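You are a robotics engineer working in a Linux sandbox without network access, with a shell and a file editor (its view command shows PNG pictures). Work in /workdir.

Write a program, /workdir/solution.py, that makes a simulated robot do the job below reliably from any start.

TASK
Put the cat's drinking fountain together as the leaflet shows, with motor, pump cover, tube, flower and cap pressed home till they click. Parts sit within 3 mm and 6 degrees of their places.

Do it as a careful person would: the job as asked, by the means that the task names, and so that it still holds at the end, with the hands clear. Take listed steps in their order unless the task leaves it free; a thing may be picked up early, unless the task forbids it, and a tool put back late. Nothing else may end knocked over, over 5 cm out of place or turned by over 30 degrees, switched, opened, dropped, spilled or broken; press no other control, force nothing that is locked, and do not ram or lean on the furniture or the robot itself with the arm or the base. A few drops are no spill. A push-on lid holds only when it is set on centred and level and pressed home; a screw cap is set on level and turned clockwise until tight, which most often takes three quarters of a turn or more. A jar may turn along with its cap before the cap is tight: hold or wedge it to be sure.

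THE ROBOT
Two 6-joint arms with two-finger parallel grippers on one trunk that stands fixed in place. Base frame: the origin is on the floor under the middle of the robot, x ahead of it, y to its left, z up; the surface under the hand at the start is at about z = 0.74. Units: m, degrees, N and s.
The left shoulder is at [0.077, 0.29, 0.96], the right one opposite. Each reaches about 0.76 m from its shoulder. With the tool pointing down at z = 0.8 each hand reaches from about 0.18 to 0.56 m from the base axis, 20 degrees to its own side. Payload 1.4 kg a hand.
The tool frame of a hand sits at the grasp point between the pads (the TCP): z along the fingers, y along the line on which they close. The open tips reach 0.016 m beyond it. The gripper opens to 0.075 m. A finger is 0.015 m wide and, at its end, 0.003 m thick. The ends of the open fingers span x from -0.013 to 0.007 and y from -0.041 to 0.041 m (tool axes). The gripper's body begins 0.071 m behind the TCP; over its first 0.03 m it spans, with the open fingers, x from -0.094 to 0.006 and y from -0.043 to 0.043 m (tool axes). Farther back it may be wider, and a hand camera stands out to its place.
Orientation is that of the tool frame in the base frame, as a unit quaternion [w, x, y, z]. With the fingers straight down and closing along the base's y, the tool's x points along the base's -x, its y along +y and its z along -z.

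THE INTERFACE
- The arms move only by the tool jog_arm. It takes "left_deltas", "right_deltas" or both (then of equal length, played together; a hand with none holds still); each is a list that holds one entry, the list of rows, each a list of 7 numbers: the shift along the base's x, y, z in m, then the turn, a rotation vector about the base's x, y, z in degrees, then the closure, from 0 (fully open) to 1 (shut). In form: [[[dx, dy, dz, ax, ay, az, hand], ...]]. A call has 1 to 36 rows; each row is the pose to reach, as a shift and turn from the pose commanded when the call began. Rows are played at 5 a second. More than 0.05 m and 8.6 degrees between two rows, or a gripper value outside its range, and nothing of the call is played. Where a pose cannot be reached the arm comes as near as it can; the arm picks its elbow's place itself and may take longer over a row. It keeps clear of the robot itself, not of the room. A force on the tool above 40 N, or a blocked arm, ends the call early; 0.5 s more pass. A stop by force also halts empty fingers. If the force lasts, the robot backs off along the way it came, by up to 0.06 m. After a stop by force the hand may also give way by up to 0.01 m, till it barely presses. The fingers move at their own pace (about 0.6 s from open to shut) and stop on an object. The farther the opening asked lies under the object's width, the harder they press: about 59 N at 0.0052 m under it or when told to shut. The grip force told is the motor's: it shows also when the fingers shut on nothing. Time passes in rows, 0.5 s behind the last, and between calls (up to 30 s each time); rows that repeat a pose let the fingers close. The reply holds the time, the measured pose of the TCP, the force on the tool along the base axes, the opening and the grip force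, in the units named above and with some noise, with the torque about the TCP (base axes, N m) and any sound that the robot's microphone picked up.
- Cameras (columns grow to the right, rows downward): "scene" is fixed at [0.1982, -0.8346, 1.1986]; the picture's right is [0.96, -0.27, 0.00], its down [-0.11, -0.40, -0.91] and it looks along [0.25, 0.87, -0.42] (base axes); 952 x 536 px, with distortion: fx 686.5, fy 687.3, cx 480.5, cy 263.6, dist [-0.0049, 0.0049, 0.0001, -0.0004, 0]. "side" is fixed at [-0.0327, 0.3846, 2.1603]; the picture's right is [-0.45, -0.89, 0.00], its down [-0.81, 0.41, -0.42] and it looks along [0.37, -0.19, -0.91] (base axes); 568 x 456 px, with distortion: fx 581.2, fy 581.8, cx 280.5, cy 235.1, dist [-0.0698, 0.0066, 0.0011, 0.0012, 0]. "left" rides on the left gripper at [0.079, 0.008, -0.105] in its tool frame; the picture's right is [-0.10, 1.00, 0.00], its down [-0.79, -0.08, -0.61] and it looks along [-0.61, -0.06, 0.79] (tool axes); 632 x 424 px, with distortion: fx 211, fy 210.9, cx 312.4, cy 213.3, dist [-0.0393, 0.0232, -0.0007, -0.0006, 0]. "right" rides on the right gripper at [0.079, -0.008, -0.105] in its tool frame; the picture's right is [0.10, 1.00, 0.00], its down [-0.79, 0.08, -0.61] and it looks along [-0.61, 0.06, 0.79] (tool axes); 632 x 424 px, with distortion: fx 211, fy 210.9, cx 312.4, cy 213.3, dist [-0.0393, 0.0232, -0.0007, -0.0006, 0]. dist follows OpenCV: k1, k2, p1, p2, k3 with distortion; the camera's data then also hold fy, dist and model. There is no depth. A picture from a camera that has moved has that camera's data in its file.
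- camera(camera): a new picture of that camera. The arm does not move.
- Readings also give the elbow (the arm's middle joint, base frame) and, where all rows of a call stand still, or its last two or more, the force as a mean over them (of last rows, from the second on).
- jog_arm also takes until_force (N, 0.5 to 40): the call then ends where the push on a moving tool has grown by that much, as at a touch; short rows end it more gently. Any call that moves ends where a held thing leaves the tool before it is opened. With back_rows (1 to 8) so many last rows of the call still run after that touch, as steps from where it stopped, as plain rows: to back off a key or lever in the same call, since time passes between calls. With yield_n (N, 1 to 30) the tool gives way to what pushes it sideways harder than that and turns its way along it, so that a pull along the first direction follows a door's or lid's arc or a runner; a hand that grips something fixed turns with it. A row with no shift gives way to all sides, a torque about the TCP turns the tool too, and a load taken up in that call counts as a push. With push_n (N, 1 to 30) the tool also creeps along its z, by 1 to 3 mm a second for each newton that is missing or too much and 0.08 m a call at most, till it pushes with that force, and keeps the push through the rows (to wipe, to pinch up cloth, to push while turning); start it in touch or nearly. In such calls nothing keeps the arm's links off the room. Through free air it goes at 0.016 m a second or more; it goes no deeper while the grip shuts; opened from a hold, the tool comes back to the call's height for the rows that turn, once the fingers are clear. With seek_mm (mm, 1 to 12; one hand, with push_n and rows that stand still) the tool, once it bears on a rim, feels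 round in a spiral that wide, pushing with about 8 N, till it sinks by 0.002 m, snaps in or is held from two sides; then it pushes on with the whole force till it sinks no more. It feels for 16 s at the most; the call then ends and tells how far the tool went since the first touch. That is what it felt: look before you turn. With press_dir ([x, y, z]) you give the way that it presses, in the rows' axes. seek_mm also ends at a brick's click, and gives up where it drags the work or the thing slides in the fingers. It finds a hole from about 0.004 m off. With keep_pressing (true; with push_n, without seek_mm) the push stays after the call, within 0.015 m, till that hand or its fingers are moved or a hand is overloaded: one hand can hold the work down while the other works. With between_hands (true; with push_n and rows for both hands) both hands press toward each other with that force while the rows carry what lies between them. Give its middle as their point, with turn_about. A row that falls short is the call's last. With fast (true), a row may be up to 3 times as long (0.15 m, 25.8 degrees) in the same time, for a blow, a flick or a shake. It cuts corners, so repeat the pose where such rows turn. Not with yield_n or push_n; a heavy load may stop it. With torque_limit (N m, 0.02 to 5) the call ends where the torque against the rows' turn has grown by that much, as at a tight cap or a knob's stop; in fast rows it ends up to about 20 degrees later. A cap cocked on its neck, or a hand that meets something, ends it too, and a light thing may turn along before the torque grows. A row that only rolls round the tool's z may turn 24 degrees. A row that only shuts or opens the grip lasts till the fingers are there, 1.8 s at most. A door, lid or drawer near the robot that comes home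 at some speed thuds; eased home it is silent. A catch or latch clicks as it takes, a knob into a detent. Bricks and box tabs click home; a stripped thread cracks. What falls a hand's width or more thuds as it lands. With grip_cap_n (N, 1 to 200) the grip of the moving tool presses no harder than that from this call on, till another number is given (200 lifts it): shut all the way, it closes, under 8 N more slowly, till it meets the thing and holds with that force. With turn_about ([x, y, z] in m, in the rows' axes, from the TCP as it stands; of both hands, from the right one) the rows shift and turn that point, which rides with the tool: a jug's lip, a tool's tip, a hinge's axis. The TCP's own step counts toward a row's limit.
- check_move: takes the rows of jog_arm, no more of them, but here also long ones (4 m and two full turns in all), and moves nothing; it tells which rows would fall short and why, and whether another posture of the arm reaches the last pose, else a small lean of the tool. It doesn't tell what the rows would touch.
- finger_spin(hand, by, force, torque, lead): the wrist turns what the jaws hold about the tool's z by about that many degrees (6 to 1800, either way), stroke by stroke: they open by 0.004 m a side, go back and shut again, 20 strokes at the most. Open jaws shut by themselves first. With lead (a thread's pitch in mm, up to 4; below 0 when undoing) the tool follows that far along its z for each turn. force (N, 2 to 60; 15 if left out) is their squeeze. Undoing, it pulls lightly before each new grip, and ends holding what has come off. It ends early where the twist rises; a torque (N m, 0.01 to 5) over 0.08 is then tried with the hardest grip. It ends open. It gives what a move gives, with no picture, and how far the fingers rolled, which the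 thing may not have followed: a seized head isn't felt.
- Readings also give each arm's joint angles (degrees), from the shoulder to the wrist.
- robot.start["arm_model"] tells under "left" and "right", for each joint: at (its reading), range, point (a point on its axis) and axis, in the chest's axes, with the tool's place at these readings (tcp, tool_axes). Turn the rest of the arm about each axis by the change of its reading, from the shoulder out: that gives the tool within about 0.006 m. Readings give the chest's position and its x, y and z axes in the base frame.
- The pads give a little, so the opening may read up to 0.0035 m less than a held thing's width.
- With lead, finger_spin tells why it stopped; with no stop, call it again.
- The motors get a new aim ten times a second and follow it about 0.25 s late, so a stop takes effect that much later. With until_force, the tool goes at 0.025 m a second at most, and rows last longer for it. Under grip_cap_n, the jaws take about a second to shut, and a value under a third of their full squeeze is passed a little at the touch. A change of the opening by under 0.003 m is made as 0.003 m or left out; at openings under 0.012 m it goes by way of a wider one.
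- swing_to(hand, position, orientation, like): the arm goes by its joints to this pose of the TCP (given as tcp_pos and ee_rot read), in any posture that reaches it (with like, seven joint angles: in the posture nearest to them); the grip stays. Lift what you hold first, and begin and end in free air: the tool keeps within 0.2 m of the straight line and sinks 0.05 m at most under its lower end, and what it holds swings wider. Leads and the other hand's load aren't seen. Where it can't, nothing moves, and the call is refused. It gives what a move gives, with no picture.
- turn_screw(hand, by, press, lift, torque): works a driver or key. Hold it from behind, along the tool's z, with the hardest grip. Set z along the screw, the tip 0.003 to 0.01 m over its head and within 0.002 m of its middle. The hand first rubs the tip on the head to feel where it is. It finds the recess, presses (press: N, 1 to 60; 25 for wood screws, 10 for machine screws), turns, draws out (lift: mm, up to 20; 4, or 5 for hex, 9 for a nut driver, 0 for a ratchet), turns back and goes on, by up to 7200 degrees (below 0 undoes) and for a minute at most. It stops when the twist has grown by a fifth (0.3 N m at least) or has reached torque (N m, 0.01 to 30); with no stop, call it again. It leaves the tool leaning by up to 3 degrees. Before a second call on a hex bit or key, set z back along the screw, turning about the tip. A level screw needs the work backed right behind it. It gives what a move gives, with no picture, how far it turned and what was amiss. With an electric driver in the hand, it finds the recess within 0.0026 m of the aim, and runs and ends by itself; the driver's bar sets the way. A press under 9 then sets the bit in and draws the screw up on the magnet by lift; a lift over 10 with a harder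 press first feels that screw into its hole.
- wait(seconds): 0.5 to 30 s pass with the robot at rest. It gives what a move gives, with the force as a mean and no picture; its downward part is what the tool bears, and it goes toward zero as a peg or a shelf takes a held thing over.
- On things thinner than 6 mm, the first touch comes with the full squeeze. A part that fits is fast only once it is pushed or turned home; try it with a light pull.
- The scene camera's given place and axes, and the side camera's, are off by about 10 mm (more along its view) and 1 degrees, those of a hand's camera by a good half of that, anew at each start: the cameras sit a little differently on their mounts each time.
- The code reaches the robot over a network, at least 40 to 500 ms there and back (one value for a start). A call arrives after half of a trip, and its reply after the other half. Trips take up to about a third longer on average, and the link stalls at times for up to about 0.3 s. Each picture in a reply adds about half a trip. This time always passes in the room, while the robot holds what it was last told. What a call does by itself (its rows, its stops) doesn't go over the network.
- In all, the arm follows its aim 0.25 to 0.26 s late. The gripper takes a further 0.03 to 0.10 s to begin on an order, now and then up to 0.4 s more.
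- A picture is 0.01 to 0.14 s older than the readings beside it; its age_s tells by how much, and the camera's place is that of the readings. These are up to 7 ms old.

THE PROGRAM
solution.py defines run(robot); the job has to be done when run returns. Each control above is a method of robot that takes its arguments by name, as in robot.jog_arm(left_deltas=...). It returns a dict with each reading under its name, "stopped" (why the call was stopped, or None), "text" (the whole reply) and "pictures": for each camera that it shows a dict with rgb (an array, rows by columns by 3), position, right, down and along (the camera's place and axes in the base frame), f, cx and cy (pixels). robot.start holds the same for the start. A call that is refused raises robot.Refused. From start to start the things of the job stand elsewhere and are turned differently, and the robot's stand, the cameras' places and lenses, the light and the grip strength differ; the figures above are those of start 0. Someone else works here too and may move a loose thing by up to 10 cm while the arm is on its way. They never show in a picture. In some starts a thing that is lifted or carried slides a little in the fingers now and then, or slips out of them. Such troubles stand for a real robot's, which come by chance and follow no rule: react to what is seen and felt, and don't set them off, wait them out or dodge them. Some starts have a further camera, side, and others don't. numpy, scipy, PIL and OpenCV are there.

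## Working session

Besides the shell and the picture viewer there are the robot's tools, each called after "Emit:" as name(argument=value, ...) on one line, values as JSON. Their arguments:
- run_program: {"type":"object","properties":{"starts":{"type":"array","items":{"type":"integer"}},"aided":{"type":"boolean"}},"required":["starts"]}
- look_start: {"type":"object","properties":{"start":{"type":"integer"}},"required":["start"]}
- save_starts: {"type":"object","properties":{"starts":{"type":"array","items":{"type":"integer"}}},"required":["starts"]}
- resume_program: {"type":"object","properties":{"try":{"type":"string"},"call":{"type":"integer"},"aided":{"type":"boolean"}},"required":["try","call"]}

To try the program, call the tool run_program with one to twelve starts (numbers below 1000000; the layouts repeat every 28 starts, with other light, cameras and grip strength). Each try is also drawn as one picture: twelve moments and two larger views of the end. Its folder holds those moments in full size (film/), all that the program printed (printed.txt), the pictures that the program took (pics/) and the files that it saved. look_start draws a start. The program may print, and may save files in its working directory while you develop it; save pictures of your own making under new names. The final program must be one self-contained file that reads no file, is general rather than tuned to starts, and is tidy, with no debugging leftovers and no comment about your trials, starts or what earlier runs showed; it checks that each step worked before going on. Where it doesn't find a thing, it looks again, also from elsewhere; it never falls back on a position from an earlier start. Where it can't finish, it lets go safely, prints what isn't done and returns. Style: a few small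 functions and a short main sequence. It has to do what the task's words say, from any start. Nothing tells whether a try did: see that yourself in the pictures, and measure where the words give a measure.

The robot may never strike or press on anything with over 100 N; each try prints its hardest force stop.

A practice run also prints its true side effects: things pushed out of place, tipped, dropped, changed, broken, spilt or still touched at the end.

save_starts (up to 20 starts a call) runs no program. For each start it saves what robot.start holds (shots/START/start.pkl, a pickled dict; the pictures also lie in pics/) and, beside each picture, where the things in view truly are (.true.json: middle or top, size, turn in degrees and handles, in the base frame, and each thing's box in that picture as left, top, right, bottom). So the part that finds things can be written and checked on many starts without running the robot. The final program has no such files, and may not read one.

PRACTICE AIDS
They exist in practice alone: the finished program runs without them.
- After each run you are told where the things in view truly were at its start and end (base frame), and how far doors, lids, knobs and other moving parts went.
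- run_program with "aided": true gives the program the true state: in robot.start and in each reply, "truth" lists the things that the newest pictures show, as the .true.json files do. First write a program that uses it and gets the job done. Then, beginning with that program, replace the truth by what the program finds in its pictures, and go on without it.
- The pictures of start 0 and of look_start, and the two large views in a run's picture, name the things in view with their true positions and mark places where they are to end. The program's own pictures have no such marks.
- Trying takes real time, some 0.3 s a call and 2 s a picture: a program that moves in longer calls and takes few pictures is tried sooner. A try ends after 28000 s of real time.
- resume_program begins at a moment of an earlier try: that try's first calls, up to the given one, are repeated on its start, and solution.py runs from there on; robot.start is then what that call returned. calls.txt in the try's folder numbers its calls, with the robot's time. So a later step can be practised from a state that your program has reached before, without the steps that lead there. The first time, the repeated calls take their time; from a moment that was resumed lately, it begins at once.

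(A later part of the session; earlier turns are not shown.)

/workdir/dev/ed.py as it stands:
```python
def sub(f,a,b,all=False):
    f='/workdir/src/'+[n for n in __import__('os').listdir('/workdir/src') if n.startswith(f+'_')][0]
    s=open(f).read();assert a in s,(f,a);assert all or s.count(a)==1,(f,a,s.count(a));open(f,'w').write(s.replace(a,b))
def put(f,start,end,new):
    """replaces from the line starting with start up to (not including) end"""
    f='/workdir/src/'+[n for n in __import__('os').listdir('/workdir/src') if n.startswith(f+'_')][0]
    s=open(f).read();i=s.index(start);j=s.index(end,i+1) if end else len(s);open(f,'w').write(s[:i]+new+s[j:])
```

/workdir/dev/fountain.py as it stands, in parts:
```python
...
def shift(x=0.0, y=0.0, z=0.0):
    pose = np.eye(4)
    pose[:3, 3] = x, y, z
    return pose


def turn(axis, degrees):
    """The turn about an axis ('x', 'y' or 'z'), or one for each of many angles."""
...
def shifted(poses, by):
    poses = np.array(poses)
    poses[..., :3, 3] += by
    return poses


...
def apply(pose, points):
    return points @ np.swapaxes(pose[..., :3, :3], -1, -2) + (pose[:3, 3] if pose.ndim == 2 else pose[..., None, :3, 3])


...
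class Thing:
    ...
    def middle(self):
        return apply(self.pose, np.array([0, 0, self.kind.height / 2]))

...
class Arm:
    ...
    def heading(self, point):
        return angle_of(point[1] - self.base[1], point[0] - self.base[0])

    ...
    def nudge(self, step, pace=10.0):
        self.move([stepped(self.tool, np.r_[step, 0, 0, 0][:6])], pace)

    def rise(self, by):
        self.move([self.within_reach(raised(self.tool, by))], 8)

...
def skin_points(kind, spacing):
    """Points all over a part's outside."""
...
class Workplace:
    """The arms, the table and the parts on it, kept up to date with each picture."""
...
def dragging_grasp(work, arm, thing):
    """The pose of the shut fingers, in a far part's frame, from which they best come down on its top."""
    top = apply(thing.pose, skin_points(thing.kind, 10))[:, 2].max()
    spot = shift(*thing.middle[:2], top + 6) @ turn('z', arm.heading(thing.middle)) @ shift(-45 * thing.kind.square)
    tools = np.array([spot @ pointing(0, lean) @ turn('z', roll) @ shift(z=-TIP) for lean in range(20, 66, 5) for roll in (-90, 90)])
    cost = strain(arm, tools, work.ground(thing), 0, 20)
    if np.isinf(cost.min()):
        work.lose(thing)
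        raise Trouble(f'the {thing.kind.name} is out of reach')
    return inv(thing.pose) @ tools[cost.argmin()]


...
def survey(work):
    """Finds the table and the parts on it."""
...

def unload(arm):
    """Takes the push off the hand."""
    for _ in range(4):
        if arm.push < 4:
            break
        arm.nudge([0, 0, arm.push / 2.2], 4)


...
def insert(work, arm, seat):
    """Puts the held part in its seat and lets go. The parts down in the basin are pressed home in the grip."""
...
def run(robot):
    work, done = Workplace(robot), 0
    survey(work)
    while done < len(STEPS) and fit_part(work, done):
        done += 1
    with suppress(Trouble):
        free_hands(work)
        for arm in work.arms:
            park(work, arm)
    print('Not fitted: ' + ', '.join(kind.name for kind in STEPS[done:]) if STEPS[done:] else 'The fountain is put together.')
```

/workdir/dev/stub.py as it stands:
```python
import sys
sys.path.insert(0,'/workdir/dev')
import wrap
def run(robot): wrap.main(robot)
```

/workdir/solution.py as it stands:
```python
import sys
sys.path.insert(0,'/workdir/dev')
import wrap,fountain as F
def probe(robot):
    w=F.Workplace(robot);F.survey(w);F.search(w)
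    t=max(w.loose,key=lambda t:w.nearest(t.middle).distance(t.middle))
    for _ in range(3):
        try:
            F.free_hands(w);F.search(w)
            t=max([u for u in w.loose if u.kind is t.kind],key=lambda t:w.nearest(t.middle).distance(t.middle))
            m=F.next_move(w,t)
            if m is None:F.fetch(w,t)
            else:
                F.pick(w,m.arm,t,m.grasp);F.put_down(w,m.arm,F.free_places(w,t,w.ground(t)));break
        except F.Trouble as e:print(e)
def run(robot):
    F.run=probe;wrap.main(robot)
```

```bash
cd /workdir/dev; cat > /tmp/e1.py <<'E'
import sys;sys.path.insert(0,'/workdir/dev')
from ed import *
sub('j','''    unload(arm)
    thing.pose = shifted(thing.pose, (arm.tool - start)[:3, 3] * [1, 1, 0])
    arm.rise(45)
''','''    thing.pose = shifted(thing.pose, (arm.tool - start)[:3, 3] * [.7, .7, 0])
    arm.nudge(-arm.lag)
    arm.rise(70)
''')
sub('i','''    top = apply(thing.pose, skin_points(thing.kind, 10))[:, 2].max()
    spot = shift(*thing.middle[:2], top + 6) @ turn('z', arm.heading(thing.middle)) @ shift(-45 * thing.kind.square)
''','''    top = apply(thing.pose, skin_points(thing.kind, 10))[:, 2].max()
    spot = shift(*thing.middle[:2], top + 6) @ turn('z', arm.heading(thing.middle))
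    if thing.kind.square:
        spot = spot @ shift(-58 / abs((inv(thing.pose) @ spot)[:2, 0]).max())
''')
sub('i','''    """The pose of the shut fingers, in a far part's frame, from which they best come down on its top."""''',
'''    """The pose of the shut fingers, in a far part's frame, from which they come down on its top or behind its rim."""''')
sub('k','''    work, done = Workplace(robot), 0
    survey(work)
''','''    work, done = Workplace(robot), 0
    survey(work)
''')
E
python /tmp/e1.py; python -c "import lab"; time python mock.py 0 3 2>&1 | tail -5; cp stub.py ../solution.py
```

```text
The fountain is put together.
0 409 calls 14s
The fountain is put together.
3 456 calls 18s
real	0m32.332s
user	0m28.737s
sys	0m3.480s
```

Emit:
run_program(starts=[5,12,4,8], aided=true)

```text
start 5: the program ran to its end; ended at 2276 s after 939 calls; force stops 1, the hardest at 45 N; side effects: none; picture: runs/021_start5/film.png
truly, at the start (base frame, m): fountain basin middle [0.517, 0.021, 0.775], turned -98.0 degrees; pump rotor middle [0.37, 0.472, 0.754], turned 122.0 degrees; pump sleeve middle [0.391, 0.178, 0.756], turned 96.0 degrees; level float middle [0.6, 0.162, 0.749], turned 53.0 degrees; mineral cartridge middle [0.39, -0.031, 0.761], turned -62.0 degrees; filter holder middle [0.55, 0.353, 0.753], turned -97.0 degrees; carbon filter middle [0.488, 0.161, 0.748], turned -41.0 degrees; carbon filter middle [0.413, -0.299, 0.748], turned 120.0 degrees; carbon filter middle [0.577, -0.113, 0.748], turned 124.0 degrees; carbon filter middle [0.373, 0.029, 0.748], turned -103.0 degrees; drinking dish middle [0.545, -0.24, 0.757], turned -90.0 degrees; pump motor middle [0.344, 0.106, 0.755], turned -173.0 degrees; pump cover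 middle [0.41, 0.396, 0.757], turned 27.0 degrees; riser tube middle [0.395, 0.254, 0.752], turned 58.0 degrees; flower spout middle [0.379, -0.124, 0.753], turned -123.0 degrees; bubbler cap middle [0.506, -0.113, 0.748], turned 171.0 degrees
truly, at the end (base frame, m): fountain basin middle [0.469, 0.024, 0.775], turned -96.0 degrees; pump rotor middle [0.469, 0.025, 0.775], turned 54.0 degrees; pump sleeve middle [0.468, 0.024, 0.771], turned 96.0 degrees; level float middle [0.6, 0.162, 0.749], turned 53.0 degrees; mineral cartridge middle [0.43, -0.192, 0.761], turned -47.0 degrees; filter holder middle [0.486, 0.563, 0.753], turned -75.0 degrees; carbon filter middle [0.488, 0.161, 0.748], turned -41.0 degrees; carbon filter middle [0.413, -0.299, 0.748], turned 120.0 degrees; carbon filter middle [0.577, -0.113, 0.748], turned 124.0 degrees; carbon filter middle [0.373, -0.575, 0.748], turned 151.0 degrees; drinking dish middle [0.545, -0.24, 0.757], turned -90.0 degrees; pump motor middle [0.469, 0.024, 0.763], turned 166.0 degrees; pump cover middle [0.377, 0.218, 0.757], turned -15.0 degrees; riser tube middle [0.377, 0.218, 0.8], turned 11.0 degrees; flower spout middle [0.379, -0.124, 0.753], turned -123.0 degrees; bubbler cap middle [0.506, -0.113, 0.748], turned 171.0 degrees
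Trying again: the tube does not click
Trying again: the left arm was stopped
Trying again: something has been moved
Trying again: the tube is not where it was
Trying again: the tube is nowhere to be seen
Trying again: the tube is nowhere to be seen
Trying again: the tube is nowhere to be seen
Trying again: the tube is nowhere to be seen
Trying again: the tube is nowhere to be seen
Trying again: the tube is nowhere to be seen
Trying again: the tube is not where it was
Not fitted: tube, cartridge, float, filter holder, filter, filter, filter, filter, dish, flower, cap
calls 939 real 1342 cpu 130

start 12: the program ran to its end; ended at 1647 s after 1129 calls; force stops 0; side effects: none; picture: runs/021_start12/film.png
truly, at the start (base frame, m): fountain basin middle [0.397, 0.048, 0.775], turned -79.0 degrees; pump rotor middle [0.449, 0.496, 0.754], turned -90.0 degrees; pump sleeve middle [0.249, 0.098, 0.756], turned -136.0 degrees; level float middle [0.527, 0.111, 0.749], turned -162.0 degrees; mineral cartridge middle [0.267, -0.354, 0.761], turned -42.0 degrees; filter holder middle [0.451, 0.317, 0.753], turned -90.0 degrees; carbon filter middle [0.393, -0.095, 0.748], turned -80.0 degrees; carbon filter middle [0.281, -0.084, 0.748], turned 177.0 degrees; carbon filter middle [0.491, -0.098, 0.748], turned -85.0 degrees; carbon filter middle [0.479, 0.193, 0.748], turned -79.0 degrees; drinking dish middle [0.433, -0.227, 0.757], turned -87.0 degrees; pump motor middle [0.398, 0.186, 0.755], turned 95.0 degrees; pump cover middle [0.311, 0.204, 0.757], turned 132.0 degrees; riser tube middle [0.305, 0.34, 0.752], turned -122.0 degrees; flower spout middle [0.384, -0.403, 0.753], turned 122.0 degrees; bubbler cap middle [0.64, -0.223, 0.748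], turned -168.0 degrees
truly, at the end (base frame, m): fountain basin middle [0.397, 0.048, 0.775], turned -79.0 degrees; pump rotor middle [0.397, 0.048, 0.775], turned -169.0 degrees; pump sleeve middle [0.397, 0.048, 0.771], turned -77.0 degrees; level float middle [0.388, 0.097, 0.757], turned -167.0 degrees; mineral cartridge middle [0.406, 0.0, 0.771], turned 119.0 degrees; filter holder middle [0.397, 0.047, 0.813], turned -169.0 degrees; carbon filter middle [0.441, 0.016, 0.811], turned -143.0 degrees; carbon filter middle [0.367, 0.003, 0.811], turned 129.0 degrees; carbon filter middle [0.352, 0.076, 0.81], turned 16.0 degrees; carbon filter middle [0.427, 0.092, 0.811], turned -173.0 degrees; drinking dish middle [0.398, 0.047, 0.83], turned -79.0 degrees; pump motor middle [0.397, 0.048, 0.763], turned 61.0 degrees; pump cover middle [0.397, 0.048, 0.789], turned 117.0 degrees; riser tube middle [0.397, 0.048, 0.832], turned 0.0 degrees; flower spout middle [0.397, 0.048, 0.871], turned 175.0 degrees; bubbler cap middle [0.397, 0.048, 0.884], turned -128.0 degrees
Trying again: the left hand met something
Trying again: something has been moved
Trying again: the left hand met something
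Trying again: the filter does not go into its seat
The fountain is put together.
calls 1129 real 1407 cpu 76

start 4: the program ran to its end; ended at 1960 s after 1285 calls; force stops 2, the hardest at 41 N; side effects: none; picture: runs/021_start4/film.png
truly, at the start (base frame, m): fountain basin middle [0.589, -0.003, 0.775], turned 105.0 degrees; pump rotor middle [0.654, 0.157, 0.754], turned 105.0 degrees; pump sleeve middle [0.461, 0.365, 0.756], turned -21.0 degrees; level float middle [0.486, 0.212, 0.749], turned -45.0 degrees; mineral cartridge middle [0.536, -0.153, 0.761], turned 76.0 degrees; filter holder middle [0.677, 0.347, 0.753], turned -30.0 degrees; carbon filter middle [0.546, -0.36, 0.748], turned -90.0 degrees; carbon filter middle [0.54, -0.24, 0.748], turned -11.0 degrees; carbon filter middle [0.594, 0.155, 0.748], turned 102.0 degrees; carbon filter middle [0.465, -0.151, 0.748], turned 71.0 degrees; drinking dish middle [0.688, -0.346, 0.757], turned 89.0 degrees; pump motor middle [0.504, 0.15, 0.755], turned -97.0 degrees; pump cover middle [0.5, 0.278, 0.757], turned -3.0 degrees; riser tube middle [0.425, 0.292, 0.752], turned 174.0 degrees; flower spout middle [0.456, -0.235, 0.753], turned -118.0 degrees; bubbler cap middle [0.474, -0.367, 0.748], turned -135.0 degrees
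truly, at the end (base frame, m): fountain basin middle [0.485, -0.011, 0.775], turned 101.0 degrees; pump rotor middle [0.485, -0.01, 0.775], turned 147.0 degrees; pump sleeve middle [0.485, -0.011, 0.771], turned -85.0 degrees; level float middle [0.494, -0.061, 0.757], turned 10.0 degrees; mineral cartridge middle [0.475, 0.038, 0.77], turned 62.0 degrees; filter holder middle [0.486, -0.01, 0.813], turned -79.0 degrees; carbon filter middle [0.455, -0.054, 0.811], turned -20.0 degrees; carbon filter middle [0.441, 0.019, 0.811], turned -45.0 degrees; carbon filter middle [0.516, 0.034, 0.81], turned 83.0 degrees; carbon filter middle [0.53, -0.039, 0.811], turned 22.0 degrees; drinking dish middle [0.486, -0.009, 0.83], turned 101.0 degrees; pump motor middle [0.485, -0.011, 0.763], turned -130.0 degrees; pump cover middle [0.485, -0.011, 0.791], turned -48.0 degrees; riser tube middle [0.485, -0.01, 0.834], turned -119.0 degrees; flower spout middle [0.486, -0.01, 0.872], turned -89.0 degrees; bubbler cap middle [0.474, -0.367, 0.748], turned -135.0 degrees
Trying again: the left arm was stopped
Trying again: the right arm was stopped
Not fitted: flower, cap
calls 1285 real 2054 cpu 76

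start 8: the program ran to its end; ended at 1846 s after 999 calls; force stops 0; side effects: none; picture: runs/021_start8/film.png
truly, at the start (base frame, m): fountain basin middle [0.497, 0.046, 0.775], turned -5.0 degrees; pump rotor middle [0.533, 0.225, 0.754], turned -85.0 degrees; pump sleeve middle [0.6, 0.194, 0.756], turned 14.0 degrees; level float middle [0.503, -0.448, 0.749], turned -81.0 degrees; mineral cartridge middle [0.558, -0.125, 0.761], turned -35.0 degrees; filter holder middle [0.646, 0.345, 0.753], turned -10.0 degrees; carbon filter middle [0.488, -0.129, 0.748], turned 94.0 degrees; carbon filter middle [0.386, -0.432, 0.748], turned -79.0 degrees; carbon filter middle [0.633, -0.013, 0.748], turned -85.0 degrees; carbon filter middle [0.432, 0.199, 0.748], turned 33.0 degrees; drinking dish middle [0.654, -0.334, 0.757], turned -160.0 degrees; pump motor middle [0.389, 0.41, 0.755], turned 126.0 degrees; pump cover middle [0.358, -0.049, 0.757], turned 171.0 degrees; riser tube middle [0.436, 0.312, 0.752], turned 12.0 degrees; flower spout middle [0.432, -0.224, 0.753], turned 34.0 degrees; bubbler cap middle [0.589, -0.199, 0.748], turned 24.0 degrees
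truly, at the end (base frame, m): fountain basin middle [0.455, 0.068, 0.775], turned -2.0 degrees; pump rotor middle [0.454, 0.069, 0.775], turned -107.0 degrees; pump sleeve middle [0.454, 0.068, 0.771], turned -32.0 degrees; level float middle [0.404, 0.071, 0.757], turned -72.0 degrees; mineral cartridge middle [0.506, 0.066, 0.769], turned 8.0 degrees; filter holder middle [0.454, 0.069, 0.813], turned -91.0 degrees; carbon filter middle [0.415, 0.031, 0.811], turned 106.0 degrees; carbon filter middle [0.491, 0.031, 0.811], turned -19.0 degrees; carbon filter middle [0.494, 0.105, 0.811], turned -85.0 degrees; carbon filter middle [0.418, 0.107, 0.811], turned -73.0 degrees; drinking dish middle [0.454, 0.069, 0.83], turned -92.0 degrees; pump motor middle [0.455, 0.068, 0.763], turned 80.0 degrees; pump cover middle [0.455, 0.068, 0.789], turned -132.0 degrees; riser tube middle [0.455, 0.068, 0.832], turned -34.0 degrees; flower spout middle [0.455, 0.068, 0.871], turned 58.0 degrees; bubbler cap middle [0.455, 0.068, 0.884], turned 68.0 degrees
Trying again: the filter holder is not where it was
Trying again: the left arm was stopped
Trying again: something has been moved
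Trying again: the left hand met something
Trying again: the left hand met something
The fountain is put together.
calls 999 real 1461 cpu 75
```

```bash
cd /workdir/runs; grep -v " jog \| look \| watch " 021_start5/trace.txt | cut -c1-200 | grep -v "SINK\|NEXT_MOVE\|RELEASE" | head -90
```

```text
#0 SURVEY 
#26  map 16 [] basin[1. 2.] flower[1. 2.] float[ 1. -2.] tridge[1. 1.] sleeve[ 1. -0.] dish[1. 1.] cap[1. 1.] motor[1. 1.] tube[ 2. -1.] holder[ 1. -2.] rotor[ 1. -2.] filter[1. 1.] filter[1. 0.] filt
#26 CLEAR  basin[515.5  19.2 774.8] [-60.   0.   0.] 14
#26  plan right lean 15 r 422 joints [40. 38. 97. 30. 99. 38.] to [ 428. -192.  740.] False
#26 PICK  right cartridge[388.7 -31.6 761. ] [-2.8  0.  49. ]
#39 PUT_DOWN  right [ 428. -192.  740.]
#55  plan right lean 10 r 451 joints [ 48.  50.  82.  35.  87. -14.] to [ 372. -584.  740.] False
#55 PICK  right filter[371.5  28.9 748.5] [-1.  -1.7 23.8]
#67 PUT_DOWN  right [ 372. -584.  740.]
#82 SLIDE_BASIN  [-60.   0.   0.]
#104  plan left lean 15 r 340 joints [ 35.  28. 121.  17.  95.  20.] to [0. 0. 8.] True
#104 PICK  left motor[342.9 106.9 755.2] [-2.8  0.7 29. ]
#114 INSERT  left [0. 0. 8.]
#114 ENTER  left [ 0. -0.  8.]
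#141 PRESS  left 1
#150  seated motor off [-0.   0.1 -0.3] ([0.748, 0.778], 0, 166.0) -96.0 check 115/0.80 0.4 [-0.3 -0.3  0.2 -0.2  0.  -0. ] due 0
#150  plan left lean 10 r 353 joints [-29.  32. 111.  27.  90.   5.] to [ 0.   0.  20.5] True
#150 PICK  left rotor[369.  474.5 754.5] [-1.4 -1.4 36.8]
#162 INSERT  left [ 0.   0.  20.5]
#162 ENTER  left [ 0.   0.  20.5]
#186  seated rotor off [-0.   1.  -0.2] ([0.76, 0.789], 0, 54.0) -96.0 check 90/0.99 0.5 [ 0.8 -0.  -0.2 -0.3 -0.7  0. ] due 0
#186  plan left lean 10 r 360 joints [-16.  35. 110.  25.  90.   1.] to [ 0.  0. 32.] True
#186 PICK  left pump cover[408.2 398.7 757. ] [-1.8 -0.5 24.8]
#198   follow sleeve [389.2 180.1 755.8] -> [389.2 180.1 755.8] False true off [ 1.8 -2.1  0.2]
#198 INSERT  left [ 0.  0. 32.]
#198 ENTER  left [ 0. -0. 32.]
#239 PRESS  left 1
#242  seated pump cover off [-0.  -0.  -0.2] ([0.772, 0.806], 0, -54.0) -96.0 check 118/0.86 0.4 [ 0.3  0.  -0.2 -0.6 -0.1  0. ] due 0
#242  plan left lean 10 r 349 joints [ 22.  32. 112.  27.  86. -22.] to [ 0.   0.  14.8] True
#242 PICK  left sleeve[389.2 180.1 755.8] [-1.4  1.4 33.8]
#250   follow basin [467.2  24.3 774.8] -> [467.2  24.3 774.8] False true off [ 1.8 -0.3  0.2]
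#253 INSERT  left [ 0.   0.  14.8]
#253 ENTER  left [-0.   0.  14.8]
#283  seated sleeve off [-1.   0.  -0.1] ([0.755, 0.787], 0, 95.0) -96.0 check 143/0.79 0.5 [ 0.1  0.5 -0.  -0.1 -0.1 -0. ] due 0
#283  plan left lean 95 r 343 joints [ -0.  36. 109.  33.  91.  59.] to [391.  204.8 754.3] False
#283 PICK  left tube[392.9 255.2 751.9] [-11.    0.   54.6]
#295 PUT_DOWN  left [391.  204.8 754.3]
#308  plan right lean -45 r 538 joints [ 57.  47. 105. -24.  87.  -3.] to [344. -80. 740.] False
#308 PICK  right tube[373.6 170.9 751.7] [-7.8  0.  65.6]
#322 PUT_DOWN  right [344. -80. 740.]
#335  plan left lean 15 r 470 joints [53. 48. 76. 41. 88. -5.] to [ 0.  0. 54.] True
#335 PICK  left tube[344.  -77.7 778. ] [ 2.8 -0.7 67. ]
#349 INSERT  left [ 0.  0. 54.]
#349 ENTER  left [ 0. -0. 54.]
#370 PRESS  left 1
#377 TROUBLE Trouble the tube does not click
#377 LET_GO  left
#379 TROUBLE Trouble the left arm was stopped
#379 LET_GO  left
#385 LOSE tube [372. 228. 778.] true off [ 2.  0. 25.]
#448  no plan
#448 FETCH  tube[495.1 284.6 751.6]
#448 CLEAR  tube[495.1 284.6 751.6] [-229.9    8.2    0. ] 46
#448  plan left lean 10 r 489 joints [-6. 62. 59. 49. 91.  2.] to [484. 564. 740.] False
#448 PICK  left filter holder[547.8 354.6 753.3] [-0.5  1.8 26.8]
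#452   follow tube [495.1 284.6 751.6] -> [495.1 284.6 751.6] False true off [-118.1  -66.6   48.4]
#454   follow tube [495.1 284.6 751.6] -> [495.1 284.6 751.6] False true off [-118.1  -66.6   48.4]
#457   follow tube [495.1 284.6 751.6] -> [495.1 284.6 751.6] False true off [-118.1  -66.6   48.4]
#459   follow tube [495.1 284.6 751.6] -> [495.1 284.6 751.6] False true off [-118.1  -66.6   48.4]
#459 LOSE tube [495.1 284.6 751.6] true off [-118.1  -66.6   48.4]
#459 TROUBLE Moved something has been moved
#519  no plan
#519 FETCH  tube[583.4 275.2 751.6]
#519 CLEAR  tube[583.4 275.2 751.6] [-229.7   10.9    0. ] 46
#519  plan left lean 10 r 489 joints [-6. 62. 59. 49. 91.  2.] to [484. 564. 740.] False
#519 PICK  left filter holder[547.8 354.2 753.4] [-0.5  1.8 26.8]
#523   follow tube [583.4 275.2 751.6] -> [583.4 275.2 751.6] False true off [-206.4  -57.2   48.4]
#525   follow tube [583.4 275.2 751.6] -> [583.4 275.2 751.6] False true off [-206.4  -57.2   48.4]
#527   follow tube [583.4 275.2 751.6] -> [583.4 275.2 751.6] False true off [-206.4  -57.2   48.4]
#530 PUT_DOWN  left [484. 564. 740.]
#543  plan left lean 115 r 536 joints [ 2. 63. 59. 36. 91.  3.] to [391.  176.8 754.3] False
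#543  plan left lean 115 r 536 joints [ 2. 63. 59. 36. 91.  3.] to [391.  176.8 754.3] False
#543 PICK  left tube[584.  278.7 751.6] [-10.    0.   48.7]
#546   follow tube [584.  278.7 751.6] -> [584.  278.7 751.6] False true off [-207.   -60.7   48.4]
#548   follow tube [584.  278.7 751.6] -> [584.  278.7 751.6] False true off [-207.   -60.7   48.4]
#548 LOSE tube [584.  278.7 751.6] true off [-207.   -60.7   48.4]
#548 TROUBLE Trouble the tube is not where it was
#932  plan left lean 100 r 356 joints [ 17.  38. 106.  30.  89. -14.] to [391.  204.8 754.3] False
#932 PICK  left tube[389.2 210.3 751.6] [-10.8   0.   53.1]
#936   follow tube [389.2 210.3 751.6] -> [389.2 210.3 751.6] False true off [-12.2   7.7  48.4]
#938   follow tube [389.2 210.3 751.6] -> [389.2 210.3 751.6] False true off [-12.2   7.7  48.4]
#938 LOSE tube [389.2 210.3 751.6] true off [-12.2   7.7  48.4]
#938 TROUBLE Trouble the tube is not where it was
```

```bash
cd /workdir/dev; ./q 021_start5 335 386 170
```

```text
#335 @r [0.2 -0.9 -0. -0.2 -0.2 -0.] basi 601/93
#335 NEXT_MOVE tube[344. -77.7 778.] None
#335 plan left lean 15 r 470 joints [53. 48. 76. 41. 88. -5.] to [0. 0. 54.] True
#335 PICK left tube[344. -77.7 778.] [2.8 -0.7 67.]
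#336 r travel [307.2 -414. 968.1] L[-3.6 -2.6 2.1] F -0.7 w 33.8 
#338 l travel [340.4 -73.7 845.4] L[2.2 -1.5 1.6] F -0.1 w 33.8 
#339 l set_fingers [340.4 -73.8 845.4] L[0. 0.1 0.] F 0.1 w 33.8 
#340 @l [-2.2 -0.5 -3.2 0.6 -0.2 -0.1] basi 541/88
#341 l steer [344.4 -76.5 832.2] L[-1.3 0.9 -0.3] F -0.2 w 33.8 
#342 @l [0.1 -0.2 -0.1 0.5 -0.3 -0.1] basi 524/85
#343 l steer [344.1 -76.9 808.6] L[-2.3 1.8 -2.] F 0.3 w 33.8 
#344 l steer [341.9 -75.5 804.7] L[-1.1 1.4 0.2] F 0.0 w 33.8 
#345 l steer [343.1 -75.8 807.2] L[-1.2 1.2 -0.1] F -0.6 w 33.8 
#346 @l [0.5 0.5 -0.2 0.3 -0.1 -0.] basi 406/90
#347 l set_fingers [343.9 -76.4 808.4] L[-1.4 2.2 -1.5] F 0.0 w 16.6 
#348 l pick [344.1 -76.1 827.] L[-1.7 2. -0.1] F -1.0 w 16.6 e[-2. 1.9 -1.2] f19.9/19 t0.1/0
#349 @l [0.1 0.2 -0.2 0.3 -0.1 0.] h0.77 e[-2. 1.3 1.] f17.7/19 t0.9/0 basi 492/89
#349 INSERT left [0. 0. 54.]
#349 ENTER left [0. -0. 54.]
#350 l travel [464.2 25.6 898.] L[-2.2 2.8 -3.1] F -0.9 w 16.6 e[-3. -0.6 3.6] f89.1/93 t0.5/1
#351 @l [-1.1 -1. 2.7 -0. -0.3 0.2] h0.84 e[-0.8 0.6 1.] f91.7/93 t0.5/1 basi 591/82 filt 42/64
#352 l steer [464.4 26.6 890.1] L[0.5 0.1 1.] F 0.4 w 16.6 e[-2.1 -1.5 1.7] f81.0/82 t0.4/1
#353 @l [-1.1 -1.7 0.2 0. -0.2 -0.1] h0.83 e[-0.7 0.4 1.5] f81.2/82 t0.4/1 basi 571/80 filt 31/58
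#354 l steer [465.9 28.3 889.9] L[-0.2 -1.1 2.1] F -0.1 w 16.6 e[-1.4 1.1 0.9] f80.8/82 t0.3/1
#355 l steer [465.6 27.1 890.2] L[-0.6 -1.2 2.9] F -1.0 w 16.6 e[-1. 1.4 1.6] f81.1/82 t0.6/1
#356 @l [0. 0.4 0. 0.2 -0.2 0.] h0.81 e[-1.1 0.9 1.6] f81.1/82 t0.6/1 basi 571/80 filt 29/59
#357 l steer [463.5 26.9 879.] L[1. -1.2 3.] F 0.0 w 16.6 e[0.1 2.5 0.8] f69.9/71 t0.7/1
#358 l steer [466.1 25.5 880.7] L[-0.1 0.2 1.3] F -0.2 w 16.6 e[0.3 1.9 1.1] f71.6/72 t0.5/1
#359 l steer [463.8 28.2 877.1] L[1.2 -1.1 3.3] F -0.0 w 16.6 e[-0.2 1.1 0.7] f68.0/69 t0.7/1
#360 l steer [465.7 26.6 880.4] L[0.6 -0.8 1.9] F -0.2 w 16.6 e[-0.2 0.9 1.4] f71.3/72 t0.7/1
#361 l steer [465. 27.1 879.9] L[0.6 -1. 1.1] F -0.2 w 16.6 e[-0.5 0.4 0.9] f70.8/72 t0.8/1
#362 @l [0. -0.2 0.2 0.1 -0.2 -0.1] h0.83 e[-0.8 0.5 0.7] f71.0/72 t0.7/1 basi 550/83 filt 16/62
#362 SINK left 54 6
#363 l sink [465.2 26.3 874.4] L[0.5 -0.3 -0.2] F 0.2 w 16.6 e[-1. 1.2 1.4] f65.3/66 t0.6/1
#364 l sink [464.8 26.3 867.6] L[0.9 -0.4 0.9] F 0.2 w 16.6 e[-0.5 1.1 1.2] f58.5/60 t0.7/1
#365 l sink [465.2 26.8 865.7] L[0.5 -0.9 0.3] F 0.6 w 16.6 e[-0.9 0.6 1.1] f56.6/58 t0.7/1
#366 l sink [465.1 26.5 862.9] L[0.6 -0.6 0.6] F 3.0 w 16.6 e[-0.7 1. 1.9] f53.8/55 t0.8/1
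#367 l sink [465.2 26.4 862.5] L[0.5 -0.5 -1.5] F 3.4 w 16.6 e[-0.8 1. 2.3] f53.4/55 t0.9/1
#368 l sink [464.6 26.7 861.7] L[1.1 -0.8 -3.2] F 10.3 w 16.6 e[-0.3 0.7 2.1] f52.6/55 t0.8/1
#369 l unload [464.5 25.9 863.3] L[1.2 -0. -0.2] F 0.2 w 16.6 e[-0.2 1.6 1.5] f54.2/56 t0.8/1
#370 @l [0.4 0.2 0.5 -0. -0. 0.1] h0.84 e[-0.8 1.3 1.] f54.8/56 t1.1/1 basi 553/80
#370 PRESS left 1
#371 l press [464.9 26.3 863.2] L[1.1 -0.2 -2.1] F 6.2 w 16.6 e[-0.9 1.1 0.6] f54.2/55 t1.1/1
#372 l press [465.1 26.7 862.3] L[1. -0.6 -3.7] F 7.6 w 16.6 e[-1.1 0.7 1.5] f53.2/55 t1.1/1
#373 l press [464.6 26.2 861.6] L[1.5 -0.2 -5.5] F 13.0 w 16.6 e[-0.6 1.2 2.2] f52.6/55 t1.1/1
#374 l press [464.8 27. 861.1] L[1.3 -1. -7.5] F 12.1 w 16.6 e[-0.9 0.4 2.7] f52.1/55 t1.2/2
#375 l press [465.5 26.7 859.9] L[0.6 -0.6 -8.8] F 17.1 w 16.6 e[-1.7 -0.1 2.9] f50.9/54 t1.5/0 heard: snap
#376 l unload [466.1 26.5 861.3] L[-0. -0.3 -2.4] F 4.2 w 16.6 e[-2.4 0.2 1.5] f52.3/54 t1.7/0 heard: pop
#377 l unload [466.3 26.1 861.7] L[-0.3 -0. -0.9] F 2.2 w 16.6 e[-2.5 0.4 1.1] f52.7/54 t1.4/1
#377 TROUBLE Trouble the tube does not click
#377 LET_GO left
#378 l let_go [466.4 26.1 861.7] L[-0.4 -0. -0.9] F 3.0 w 16.6 e[-2.6 0.4 1.1] f52.7/54 t1.4/1
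#379 l travel [402.9 139.8 892.1] L[0. 0. 0.] F 5.8 w 16.6 e[-1.5 -0.6 4.6] f83.5/86 t8.3/11 stopped in row 19 (left hand): the force on the tool passed its limit at 45 N
#379 TROUBLE Trouble the left arm was stopped
#379 LET_GO left
#380 l let_go [403.3 140.6 892.2] L[-0.4 -0.7 -0.1] F 6.7 w 16.6 e[-1. -0.4 4.5] f83.6/86 t8.0/11
#381 l travel [366.8 237.8 860.7] L[0.1 -5.8 4.8] F -0.1 w 16.6 e[-1.3 -2.2 5.7] f50.0/54 t2.2/8
#382 @l [1.3 -1.2 1.6 -0.6 0. -0.] h0.84 e[-3.6 -1.4 4.1] f51.6/54 t2.0/8 basi 605/74
#383 l steer [368.8 233.4 832.1] L[-1.4 -0.8 -1.6] F 0.8 w 16.6 e[-2.6 -1.4 4.2] f21.6/24 t0.4/10
#383 SINK left -5 4
#384 l sink [368.5 233. 828.8] L[-1. -0.4 -5.3] F 17.1 w 16.6 e[-2.2 -1. 5.5] f18.3/22 t0.4/9
#385 l unload [368.9 232.1 831.] L[-1.5 0.5 0.2] F -0.3 w 16.6 e[-2.8 0. 4.2] f20.5/22 t0.2/10
#385 LOSE tube [372. 228. 778.] true off [2. 0. 25.]
#385 RELEASE left 32.6
#386 l set_fingers [368.8 231.8 830.8] L[-1.4 0.8 0.4] F -0.1 w 32.6 e[-1.7 -5.6 2.4] f20.3/22 t0.0/5
```

```bash
cd /workdir/dev; grep -v " jog \| look \| watch " ../runs/021_start4/trace.txt | cut -c1-150 | grep -v "SINK\|NEXT_MOVE\|RELEASE\|follow\|ENTER\|INSERT" | sed -n '1,200p' | grep "seated\|TROUBLE\|PRESS\|LOSE" | cut -c1-140
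```

```text
#100 PRESS  left 1
#111  seated motor off [ 0.  -0.  -0.3] ([0.748, 0.778], 0, -130.0) 101.0 check 117/0.72 0.2 [ 0.4 -0.  -0.1 -0.3 -0.6 -0. ] due 0
#190  seated rotor off [ 1.   1.  -0.2] ([0.76, 0.789], 0, 147.0) 101.0 check 72/0.76 0.6 [-0.   0.4  0.1 -0.4 -0.8 -0. ] due 0
#229 PRESS  left 1
#238  seated pump cover off [-0.   0.  -0.2] ([0.772, 0.806], 0, -53.0) 101.0 check 114/0.76 0.4 [ 0.7 -0.2 -0.6 -0.7 -0.6  0. ] due 0
#273  seated sleeve off [ 0.  -0.  -0.1] ([0.755, 0.787], 0, -85.0) 101.0 check 143/0.54 0.2 [ 0.2 -0.4 -0.  -0.4 -0.2  0. ] due 0
#329 PRESS  left 1
#341  seated tube off [-0.2  0.2 -0.2] ([0.794, 0.87], 0, -124.0) 101.0 check 145/0.81 0.8 [-0.   0.6  0.8 -0.9 -0.7 -0. ] due 0
#413 TROUBLE Trouble the left arm was stopped
#424 LOSE cartridge [484. 424. 761.] true off [ 7. -4.  2.]
#480  seated cartridge off [ 0.6 -0.   1. ] ([0.749, 0.792], 1, 62.0) 101.0 check 37/0.97 0.7 [ 0.2 -0.1  0.5  1.  -0.2  0. ] due 0
#538  seated float off [ 0.3 -1.  -0.1] ([0.748, 0.766], 0, 10.0) 101.0 check 0/0.00 0.0 [0. 0. 0. 0. 0. 0.] due 0
#589  seated filter holder off [0.9 0.  0.5] ([0.799, 0.826], 0, -79.0) 101.0 check 1070/0.88 0.1 [ 0.  -0.1  0.  -0.1 -0.   0. ] due 0
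#635  seated filter off [ 1.7 -0.5  0.1] ([0.802, 0.819], 0, -45.0) 101.0 check 125/0.89 0.4 [ 0.1 -0.5 -0.7  0.  -0.2  0. ] due 0
#662  seated filter off [ 0.6 -0.2  0.3] ([0.802, 0.819], 0, -20.0) 101.0 check 113/0.94 0.8 [-0.7  0.3 -0.3  0.2 -0.2 -0. ] due 0
#695  seated filter off [ 1.3 -0.8 -0.6] ([0.802, 0.819], 0, 84.0) 101.0 check 115/0.79 0.1 [ 0.2  0.  -0.2  0.2 -0.3  0. ] due 0
#727  seated filter off [1.1 0.6 0.4] ([0.802, 0.819], 0, 22.0) 101.0 check 119/0.87 0.4 [ 0.6  0.4 -0.2  0.1  0.   0. ] due 0
#782  seated dish off [ 0.8 -0.9 -0.4] ([0.813, 0.848], 0, 102.0) 101.0 check 477/0.82 0.1 [-0.  -0.  -0.   0.1  0.1  0.1] due 0
#881  seated flower off [0.6 1.  0.8] ([0.859, 0.886], 0, -93.0) 101.0 check 66/0.87 0.4 [-0.2  0.5 -0.1  0.6 -0.1  0. ] due 1
#881 PRESS_ON 
#888 PRESS  right
#911 PRESS_ON 
#919 PRESS  right
#942 PRESS_ON 
#953 PRESS  right
#977 PRESS_ON 
#984 PRESS  right
#1007 PRESS_ON 
#1014 PRESS  right
#1037 PRESS_ON 
#1045 PRESS  right
#1068 PRESS_ON 
#1075 PRESS  right
#1098 PRESS_ON 
#1106 PRESS  right
#1125 TROUBLE Trouble the right arm was stopped
#1125 PRESS_ON 
#1134 PRESS  right
#1157 PRESS_ON 
#1165 PRESS  right
#1189 PRESS_ON 
#1197 PRESS  right
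#1221 PRESS_ON 
#1229 PRESS  right
#1253 PRESS_ON 
#1260 PRESS  right
```

```bash
cd /workdir/dev; grep "heard" ../runs/021_start4/trace.txt | cut -c1-200; ./q 021_start4 322 342 170;  ./q 021_start4 404 425 170
```

```text
#106    jog l press [478.6  -5.8 769.9] lag [  2.   -1.7 -11.4] F 18.9 w 38.9 relerr [ 1.  -1.2  1.2] foot 6.3/8 tilt 0.8/0 heard: snap
#233    jog l press [478.8  -6.6 795. ] lag [-0.3 -1.  -7.5] F 12.3 w 38.9 relerr [ 0.3 -0.   1.3] foot 30.3/32 tilt 0.2/0 heard: snap
#335    jog l press [479.6  -5.6 856.4] lag [  1.3  -0.8 -10. ] F 14.6 w 17.0 relerr [-2.5  0.5  4.5] foot 49.1/54 tilt 1.3/1 heard: snap
#897    jog r press [476.2 -12.7 888.6] lag [ -0.2   1.2 -13.3] F 18.6 w 16.6  heard: snap, pop
#322 @l [0.4 -0.3 1.2 -0. -0.1 -0.1] h0.64 e[-0.7 0.1 1.] f68.4/70 t0.5/1 basi 620/73
#322 SINK left 54 6
#323 l sink [478.3 -5.7 871.3] L[1.2 -0.8 0.3] F -0.1 w 17.0 e[-0.1 -0.5 0.7] f63.7/65 t0.5/1
#324 l sink [478.4 -6.2 865.6] L[1. -0.4 1.1] F -0.5 w 17.0 e[-0.3 1. 1.4] f58.0/59 t0.4/1
#325 l sink [478.2 -6.2 863.1] L[1.2 -0.3 1.2] F -0.2 w 17.0 e[-0.1 1.1 1.] f55.4/57 t0.4/1
#326 l sink [478.3 -5.8 861.2] L[1.2 -0.7 0.6] F 4.8 w 17.0 e[-0.2 0.7 0.9] f53.5/55 t0.4/1
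#327 l sink [478.1 -5.8 860.7] L[1.4 -0.7 -1.4] F 6.2 w 17.0 e[-0. 0.7 1.4] f53.1/55 t0.4/1
#328 l unload [478. -6.3 861.9] L[1.5 -0.2 0.3] F -0.7 w 17.0 e[0.1 1.2 1.2] f54.2/56 t0.4/1
#329 @l [1.4 0.1 -0.7 -0.2 0. -0.] h0.68 e[-2.1 0.9 1.8] f53.7/56 t0.8/1 basi 581/81 filt 31/55
#329 PRESS left 1
#330 l press [479.3 -6. 860.5] L[1.6 -0.4 -1.6] F 4.7 w 17.0 e[-2. 0.7 1.4] f53.1/55 t0.8/1
#331 l press [479.3 -6. 859.8] L[1.6 -0.4 -3.4] F 7.5 w 17.0 e[-2.1 0.8 2.1] f52.4/55 t1.0/1
#332 l press [479.5 -5.8 859.1] L[1.4 -0.6 -5.2] F 10.1 w 17.0 e[-2.3 0.5 2.8] f51.7/55 t0.9/1
#333 l press [479.1 -6. 858.2] L[1.8 -0.4 -6.8] F 13.3 w 17.0 e[-1.9 0.8 3.7] f50.8/55 t1.0/1
#334 l press [479.5 -5.2 857.9] L[1.4 -1.2 -9.] F 13.9 w 17.0 e[-2.3 -0. 4.] f50.5/55 t1.1/1
#335 l press [479.6 -5.6 856.4] L[1.3 -0.8 -10.] F 14.6 w 17.0 e[-2.5 0.5 4.5] f49.1/54 t1.3/1 heard: snap
#336 l unload [480.2 -5.5 857.9] L[0.7 -0.9 -4.9] F 5.5 w 17.0 e[-3. 0.3 3.] f50.5/54 t1.1/0
#337 l unload [480.1 -5.6 858.4] L[0.8 -0.8 -2.9] F 5.6 w 17.0 e[-3. 0.4 2.5] f51.0/54 t1.2/0
#338 l unload [480.2 -6.2 858.8] L[0.7 -0.3 -0.8] F 0.5 w 17.0 e[-3. 0.8 2.1] f51.4/54 t1.0/0
#338 RELEASE left 28
#339 l set_fingers [479.7 -6.6 857.6] L[1.2 0.2 0.4] F 0.1 w 27.8 e[-2.6 0.3 3.3] f50.2/54 t1.1/0
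#340 l release [480. -7.1 894.8] L[0.9 0.6 1.2] F 0.1 w 27.8 
#341 @l [0. -0.3 -0.1 0. 0.1 0.1] basi 763/74
#341 seated tube off [-0.2 0.2 -0.2] ([0.794, 0.87], 0, -124.0) 101.0 check 145/0.81 0.8 [-0. 0.6 0.8 -0.9 -0.7 -0.] due 0
#341 NEXT_MOVE cartridge[535.1 -151. 761.1] None
#341 plan right lean 20 r 494 joints [18. 50. 77. 32. 91. -0.] to [400. 116. 740.] False
#341 PICK right cartridge[535.1 -151. 761.1] [-3.6 -1. 49.1]
#404 l steer [468.6 40. 807.] L[1.1 -0.7 2.6] F -0.9 w 26.6 e[-0.8 -1.3 -1.4] f18.7/18 t0.5/1
#405 l steer [470.9 39.7 807.7] L[0.4 -1.4 2.9] F -0.7 w 26.6 e[-1.4 -1.8 -1.1] f19.4/18 t0.3/0
#406 l steer [470.1 39.1 807.7] L[0.4 -1.5 3.3] F -0.3 w 26.6 e[-0.6 -1.2 -1.1] f19.4/18 t0.2/0
#407 @l [-0.1 -0.1 -0.1 0.2 -0.1 -0.] h0.91 e[-0.3 -1.1 -1.2] f19.5/18 t0.3/0 basi 300/73
#407 SINK left 8 28
#408 l sink [470.4 38. 805.3] L[0.1 -0.6 -0.2] F 2.6 w 26.6 e[0.3 -1. -0.9] f17.2/17 t0.4/0
#409 l sink [470.3 38.2 804.3] L[0.2 -0.8 -4.1] F 7.0 w 26.6 e[0.5 -1.2 0.1] f16.2/17 t0.3/0
#410 l sink [470.3 38.7 803.5] L[0.3 -1.3 -8.1] F 14.3 w 26.6 e[0.5 -1.7 0.9] f15.4/17 t0.3/1
#411 l sink [469.4 40.3 801.6] L[1.2 -2.9 -11.2] F 18.1 w 26.6 e[1.3 -2.6 1.8] f13.5/15 t0.5/4
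#412 l sink [468.2 42.3 799.7] L[2.4 -4.9 -13.9] F 21.4 w 26.6 e[1.5 -2.8 2.7] f11.6/13 t0.9/8
#413 l sink [468. 45.5 799.1] L[0. 0. 0.] F 3.7 w 26.6 e[0.8 -4.3 0.4] f10.9/9 t1.4/12 stopped in row 3 (left hand): the force on the tool passed its limit at 40 N (the r
#413 TROUBLE Trouble the left arm was stopped
#413 LET_GO left
#414 l let_go [468. 45.4 799.] L[0. 0.1 0.1] F 4.1 w 26.6 e[0.8 -4.2 0.5] f10.8/9 t1.4/12
#415 l travel [483. 422.9 840.4] L[0.8 0.9 3.2] F -0.3 w 26.6 e[3. -3.2 0.4] f51.9/49 t0.2/12
#416 @l [-0. -0.6 0.9 -0.6 -0.1 0.] h0.91 e[3.1 -2.6 -0.5] f52.8/49 t0.2/12 
#417 l steer [484.6 423.3 809.9] L[-0.7 0.4 -1.4] F 0.5 w 26.6 e[3.4 -2.6 -1.1] f21.4/18 t0.2/12
#417 SINK left -5 4
#418 l sink [483.6 424.5 802.5] L[0.2 -0.8 -1.] F 0.3 w 26.6 e[3.4 -3.8 -0.7] f14.0/10 t0.2/12
#419 l sink [485. 423.6 796.3] L[-1.1 0. -1.8] F 0.3 w 26.6 e[3. -2.9 -0.5] f7.8/4 t0.2/12
#420 l sink [484.6 424.2 790.6] L[-0.8 -0.6 -2.5] F 2.3 w 26.6 e[3.4 -3.5 -0.8] f2.1/-1 t0.2/12
#421 l sink [484.3 423.9 789.7] L[-0.4 -0.2 -5.3] F 8.8 w 26.6 e[3.7 -3.2 0.1] f1.2/-1 t0.3/12
#422 l sink [484.2 423.7 788.8] L[-0.3 -0. -8.4] F 13.1 w 26.6 e[3.8 -3. 1.] f0.3/-1 t0.3/12
#423 l unload [484.3 424.3 790.2] L[-0.5 -0.6 -3.8] F 5.3 w 26.6 e[3.7 -3.6 -0.4] f1.7/-1 t0.2/12
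#424 l unload [484.2 424.8 790.6] L[-0.4 -1.2 -1.8] F 2.5 w 26.6 e[3.7 -4.1 -0.8] f2.1/-1 t0.2/12
#424 LOSE cartridge [484. 424. 761.] true off [7. -4. 2.]
#424 RELEASE left 42.599999999999994
#425 l set_fingers [483.8 424.7 790.1] L[0. -1.1 -1.3] F 0.6 w 42.5 e[13.1 -1. -2.3] f1.6/0 t0.2/0
```

```bash
cd /workdir/dev; ./q 021_start4 868 912 150
```

```text
#868 @r [-0.1 0.3 0.5 0. -0. 0.] h0.76 e[-0.9 -1.2 2.1] f132.0/134 t0.9/1 basi 470/80
#869 r steer [476.9 -14.3 906.6] L[0.4 0.3 0.6] F 0.3 w 9.6 e[-1.7 -0.8 1.4] f128.7/130 t0.9/2
#870 r steer [477.5 -13.9 908.1] L[0.6 0.5 0.7] F -0.9 w 9.6 e[-0.6 -1.2 1.8] f130.3/132 t0.6/1
#871 @r [-0. -0.2 -0.4 0. 0. -0.] h0.78 e[-0.6 -0.8 2.3] f129.8/132 t0.6/1 basi 472/81
#871 SINK right 117.6 6
#872 r sink [478.3 -12.8 903.9] L[-0.2 -0.8 -1.6] F 0.8 w 9.6 e[-0.4 -1.2 2.1] f126.0/128 t0.9/1
#873 r sink [478.1 -13. 898.9] L[-0.1 -0.6 -1.] F -0.4 w 9.6 e[-1.1 -1. 2.1] f121.0/123 t0.9/1
#874 r sink [478.4 -12.9 896.3] L[-0.4 -0.7 -0.9] F -0.4 w 9.6 e[-1.4 -0.1 2.7] f118.4/121 t0.9/2
#875 r sink [478.7 -12.4 893.7] L[-0.7 -1.2 -0.8] F 3.6 w 9.6 e[-1.7 -0.6 2.3] f115.8/118 t0.9/1
#876 r sink [478.9 -12.3 893.2] L[-0.9 -1.3 -2.8] F 6.3 w 9.6 e[-1.9 -0.8 2.8] f115.3/118 t1.0/1
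#877 r unload [478.6 -13.2 894.1] L[-0.6 -0.4 -0.9] F -0.8 w 9.6 e[-1.6 0.1 2.9] f116.3/119 t1.0/1
#878 @r [-0.3 0.1 1.4 0.7 0. 0.] h0.74 e[-0.9 -0.3 1.4] f117.7/119 t1.3/1 basi 455/73
#878 RELEASE right 21
#879 r set_fingers [478.4 -12.8 895.2] L[-0.7 -0.6 -0.6] F -0.1 w 20.4 e[-1.1 -0.4 0.7] f117.4/119 t1.1/0
#880 r release [478.9 -12.2 912.7] L[-1.1 -1.3 0.6] F -0.5 w 20.4 
#881 @r [0.5 -0.3 -0.8 0.1 0. -0.] basi 488/78
#881 seated flower off [0.6 1. 0.8] ([0.859, 0.886], 0, -93.0) 101.0 check 66/0.87 0.4 [-0.2 0.5 -0.1 0.6 -0.1 0.] due 1
#881 PRESS_ON 
#882 r travel [474.8 -13.6 930.3] L[0.3 -0.7 -0.6] F -0.7 w 20.4 
#883 r set_fingers [474.9 -13.7 930.3] L[-0.1 0.1 0.] F -0.3 w 16.6 
#884 @r [0.1 -0.3 -0.3 0.1 -0. -0.] basi 509/82
#885 r steer [476.2 -14. 925.1] L[-0.3 1.5 -1.1] F 0.9 w 16.6 
#886 @r [-0.2 0.2 -0.1 0.1 0. 0.] basi 508/82
#887 r steer [476.3 -12.7 897.1] L[-0.4 1.2 0.8] F 0.3 w 16.6 
#888 @r [0. -0.1 -0.1 -0. -0. -0.] basi 512/78
#888 PRESS right
#889 r press [476.3 -12.3 894.9] L[-0.4 0.7 0.4] F 0.6 w 16.6 
#890 r press [476.1 -12.3 893.4] L[-0.2 0.7 -0.6] F 4.0 w 16.6 
#891 r press [476.2 -12.2 892.9] L[-0.3 0.6 -2.6] F 6.3 w 16.6 
#892 r press [476.4 -12.2 892.3] L[-0.4 0.7 -4.5] F 8.4 w 16.6 
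#893 r press [476.2 -12.1 891.8] L[-0.2 0.6 -6.5] F 9.2 w 16.6 
#894 r press [476.1 -11.7 891.2] L[-0.1 0.2 -8.4] F 11.4 w 16.6 
#895 r press [476. -11.6 890.7] L[-0. 0.1 -10.4] F 14.9 w 16.6 
#896 r press [476.3 -12. 890.2] L[-0.3 0.5 -12.4] F 15.7 w 16.6 
#897 r press [476.2 -12.7 888.6] L[-0.2 1.2 -13.3] F 18.6 w 16.6 heard: snap, pop
#898 r press [476.4 -12.7 887.9] L[-0.4 1.2 -15.1] F 21.8 w 16.6 
#899 r press [478.2 -12.3 887.5] L[-2.2 0.8 -17.2] F 24.3 w 16.6 
#900 r press [479.9 -11.2 887.1] L[-3.9 -0.3 -19.3] F 25.9 w 16.6 
#901 r press [478.7 -11. 885.8] L[-2.7 -0.5 -20.5] F 26.8 w 16.6 
#902 r press [478.3 -11.6 882.5] L[-2.3 0.1 -19.7] F 27.4 w 16.6 
#903 r press [478.2 -11.7 880.5] L[-2.2 0.2 -20.2] F 28.4 w 16.6 
#904 r press [478.5 -12.2 880.] L[-2.5 0.7 -22.2] F 30.9 w 16.6 
#905 r press [477.8 -11.3 879.5] L[-1.8 -0.2 -24.2] F 32.6 w 16.6 
#906 r press [478.3 -11.8 878.6] L[-2.3 0.3 -25.8] F 37.6 w 16.6 
#907 r unload [479.7 -10. 887.9] L[-3.7 -1.5 -18.1] F 24.7 w 16.6 
#908 r unload [480. -9.5 890.7] L[-4. -2. -9.5] F 10.6 w 16.6 
#909 r unload [479.8 -10.5 892.] L[-3.8 -1. -6.] F 5.3 w 16.6 
#910 r unload [479. -11.3 892.5] L[-3. -0.2 -4.1] F 3.9 w 16.6 
#911 r press_on [476.3 -13. 908.1] L[-0.3 1.4 0.3] F -0.8 w 16.6 
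#911 PRESS_ON 
#912 r travel [478.3 -12.8 929.3] L[-2.3 1.4 -0.] F -0.9 w 16.6 
```

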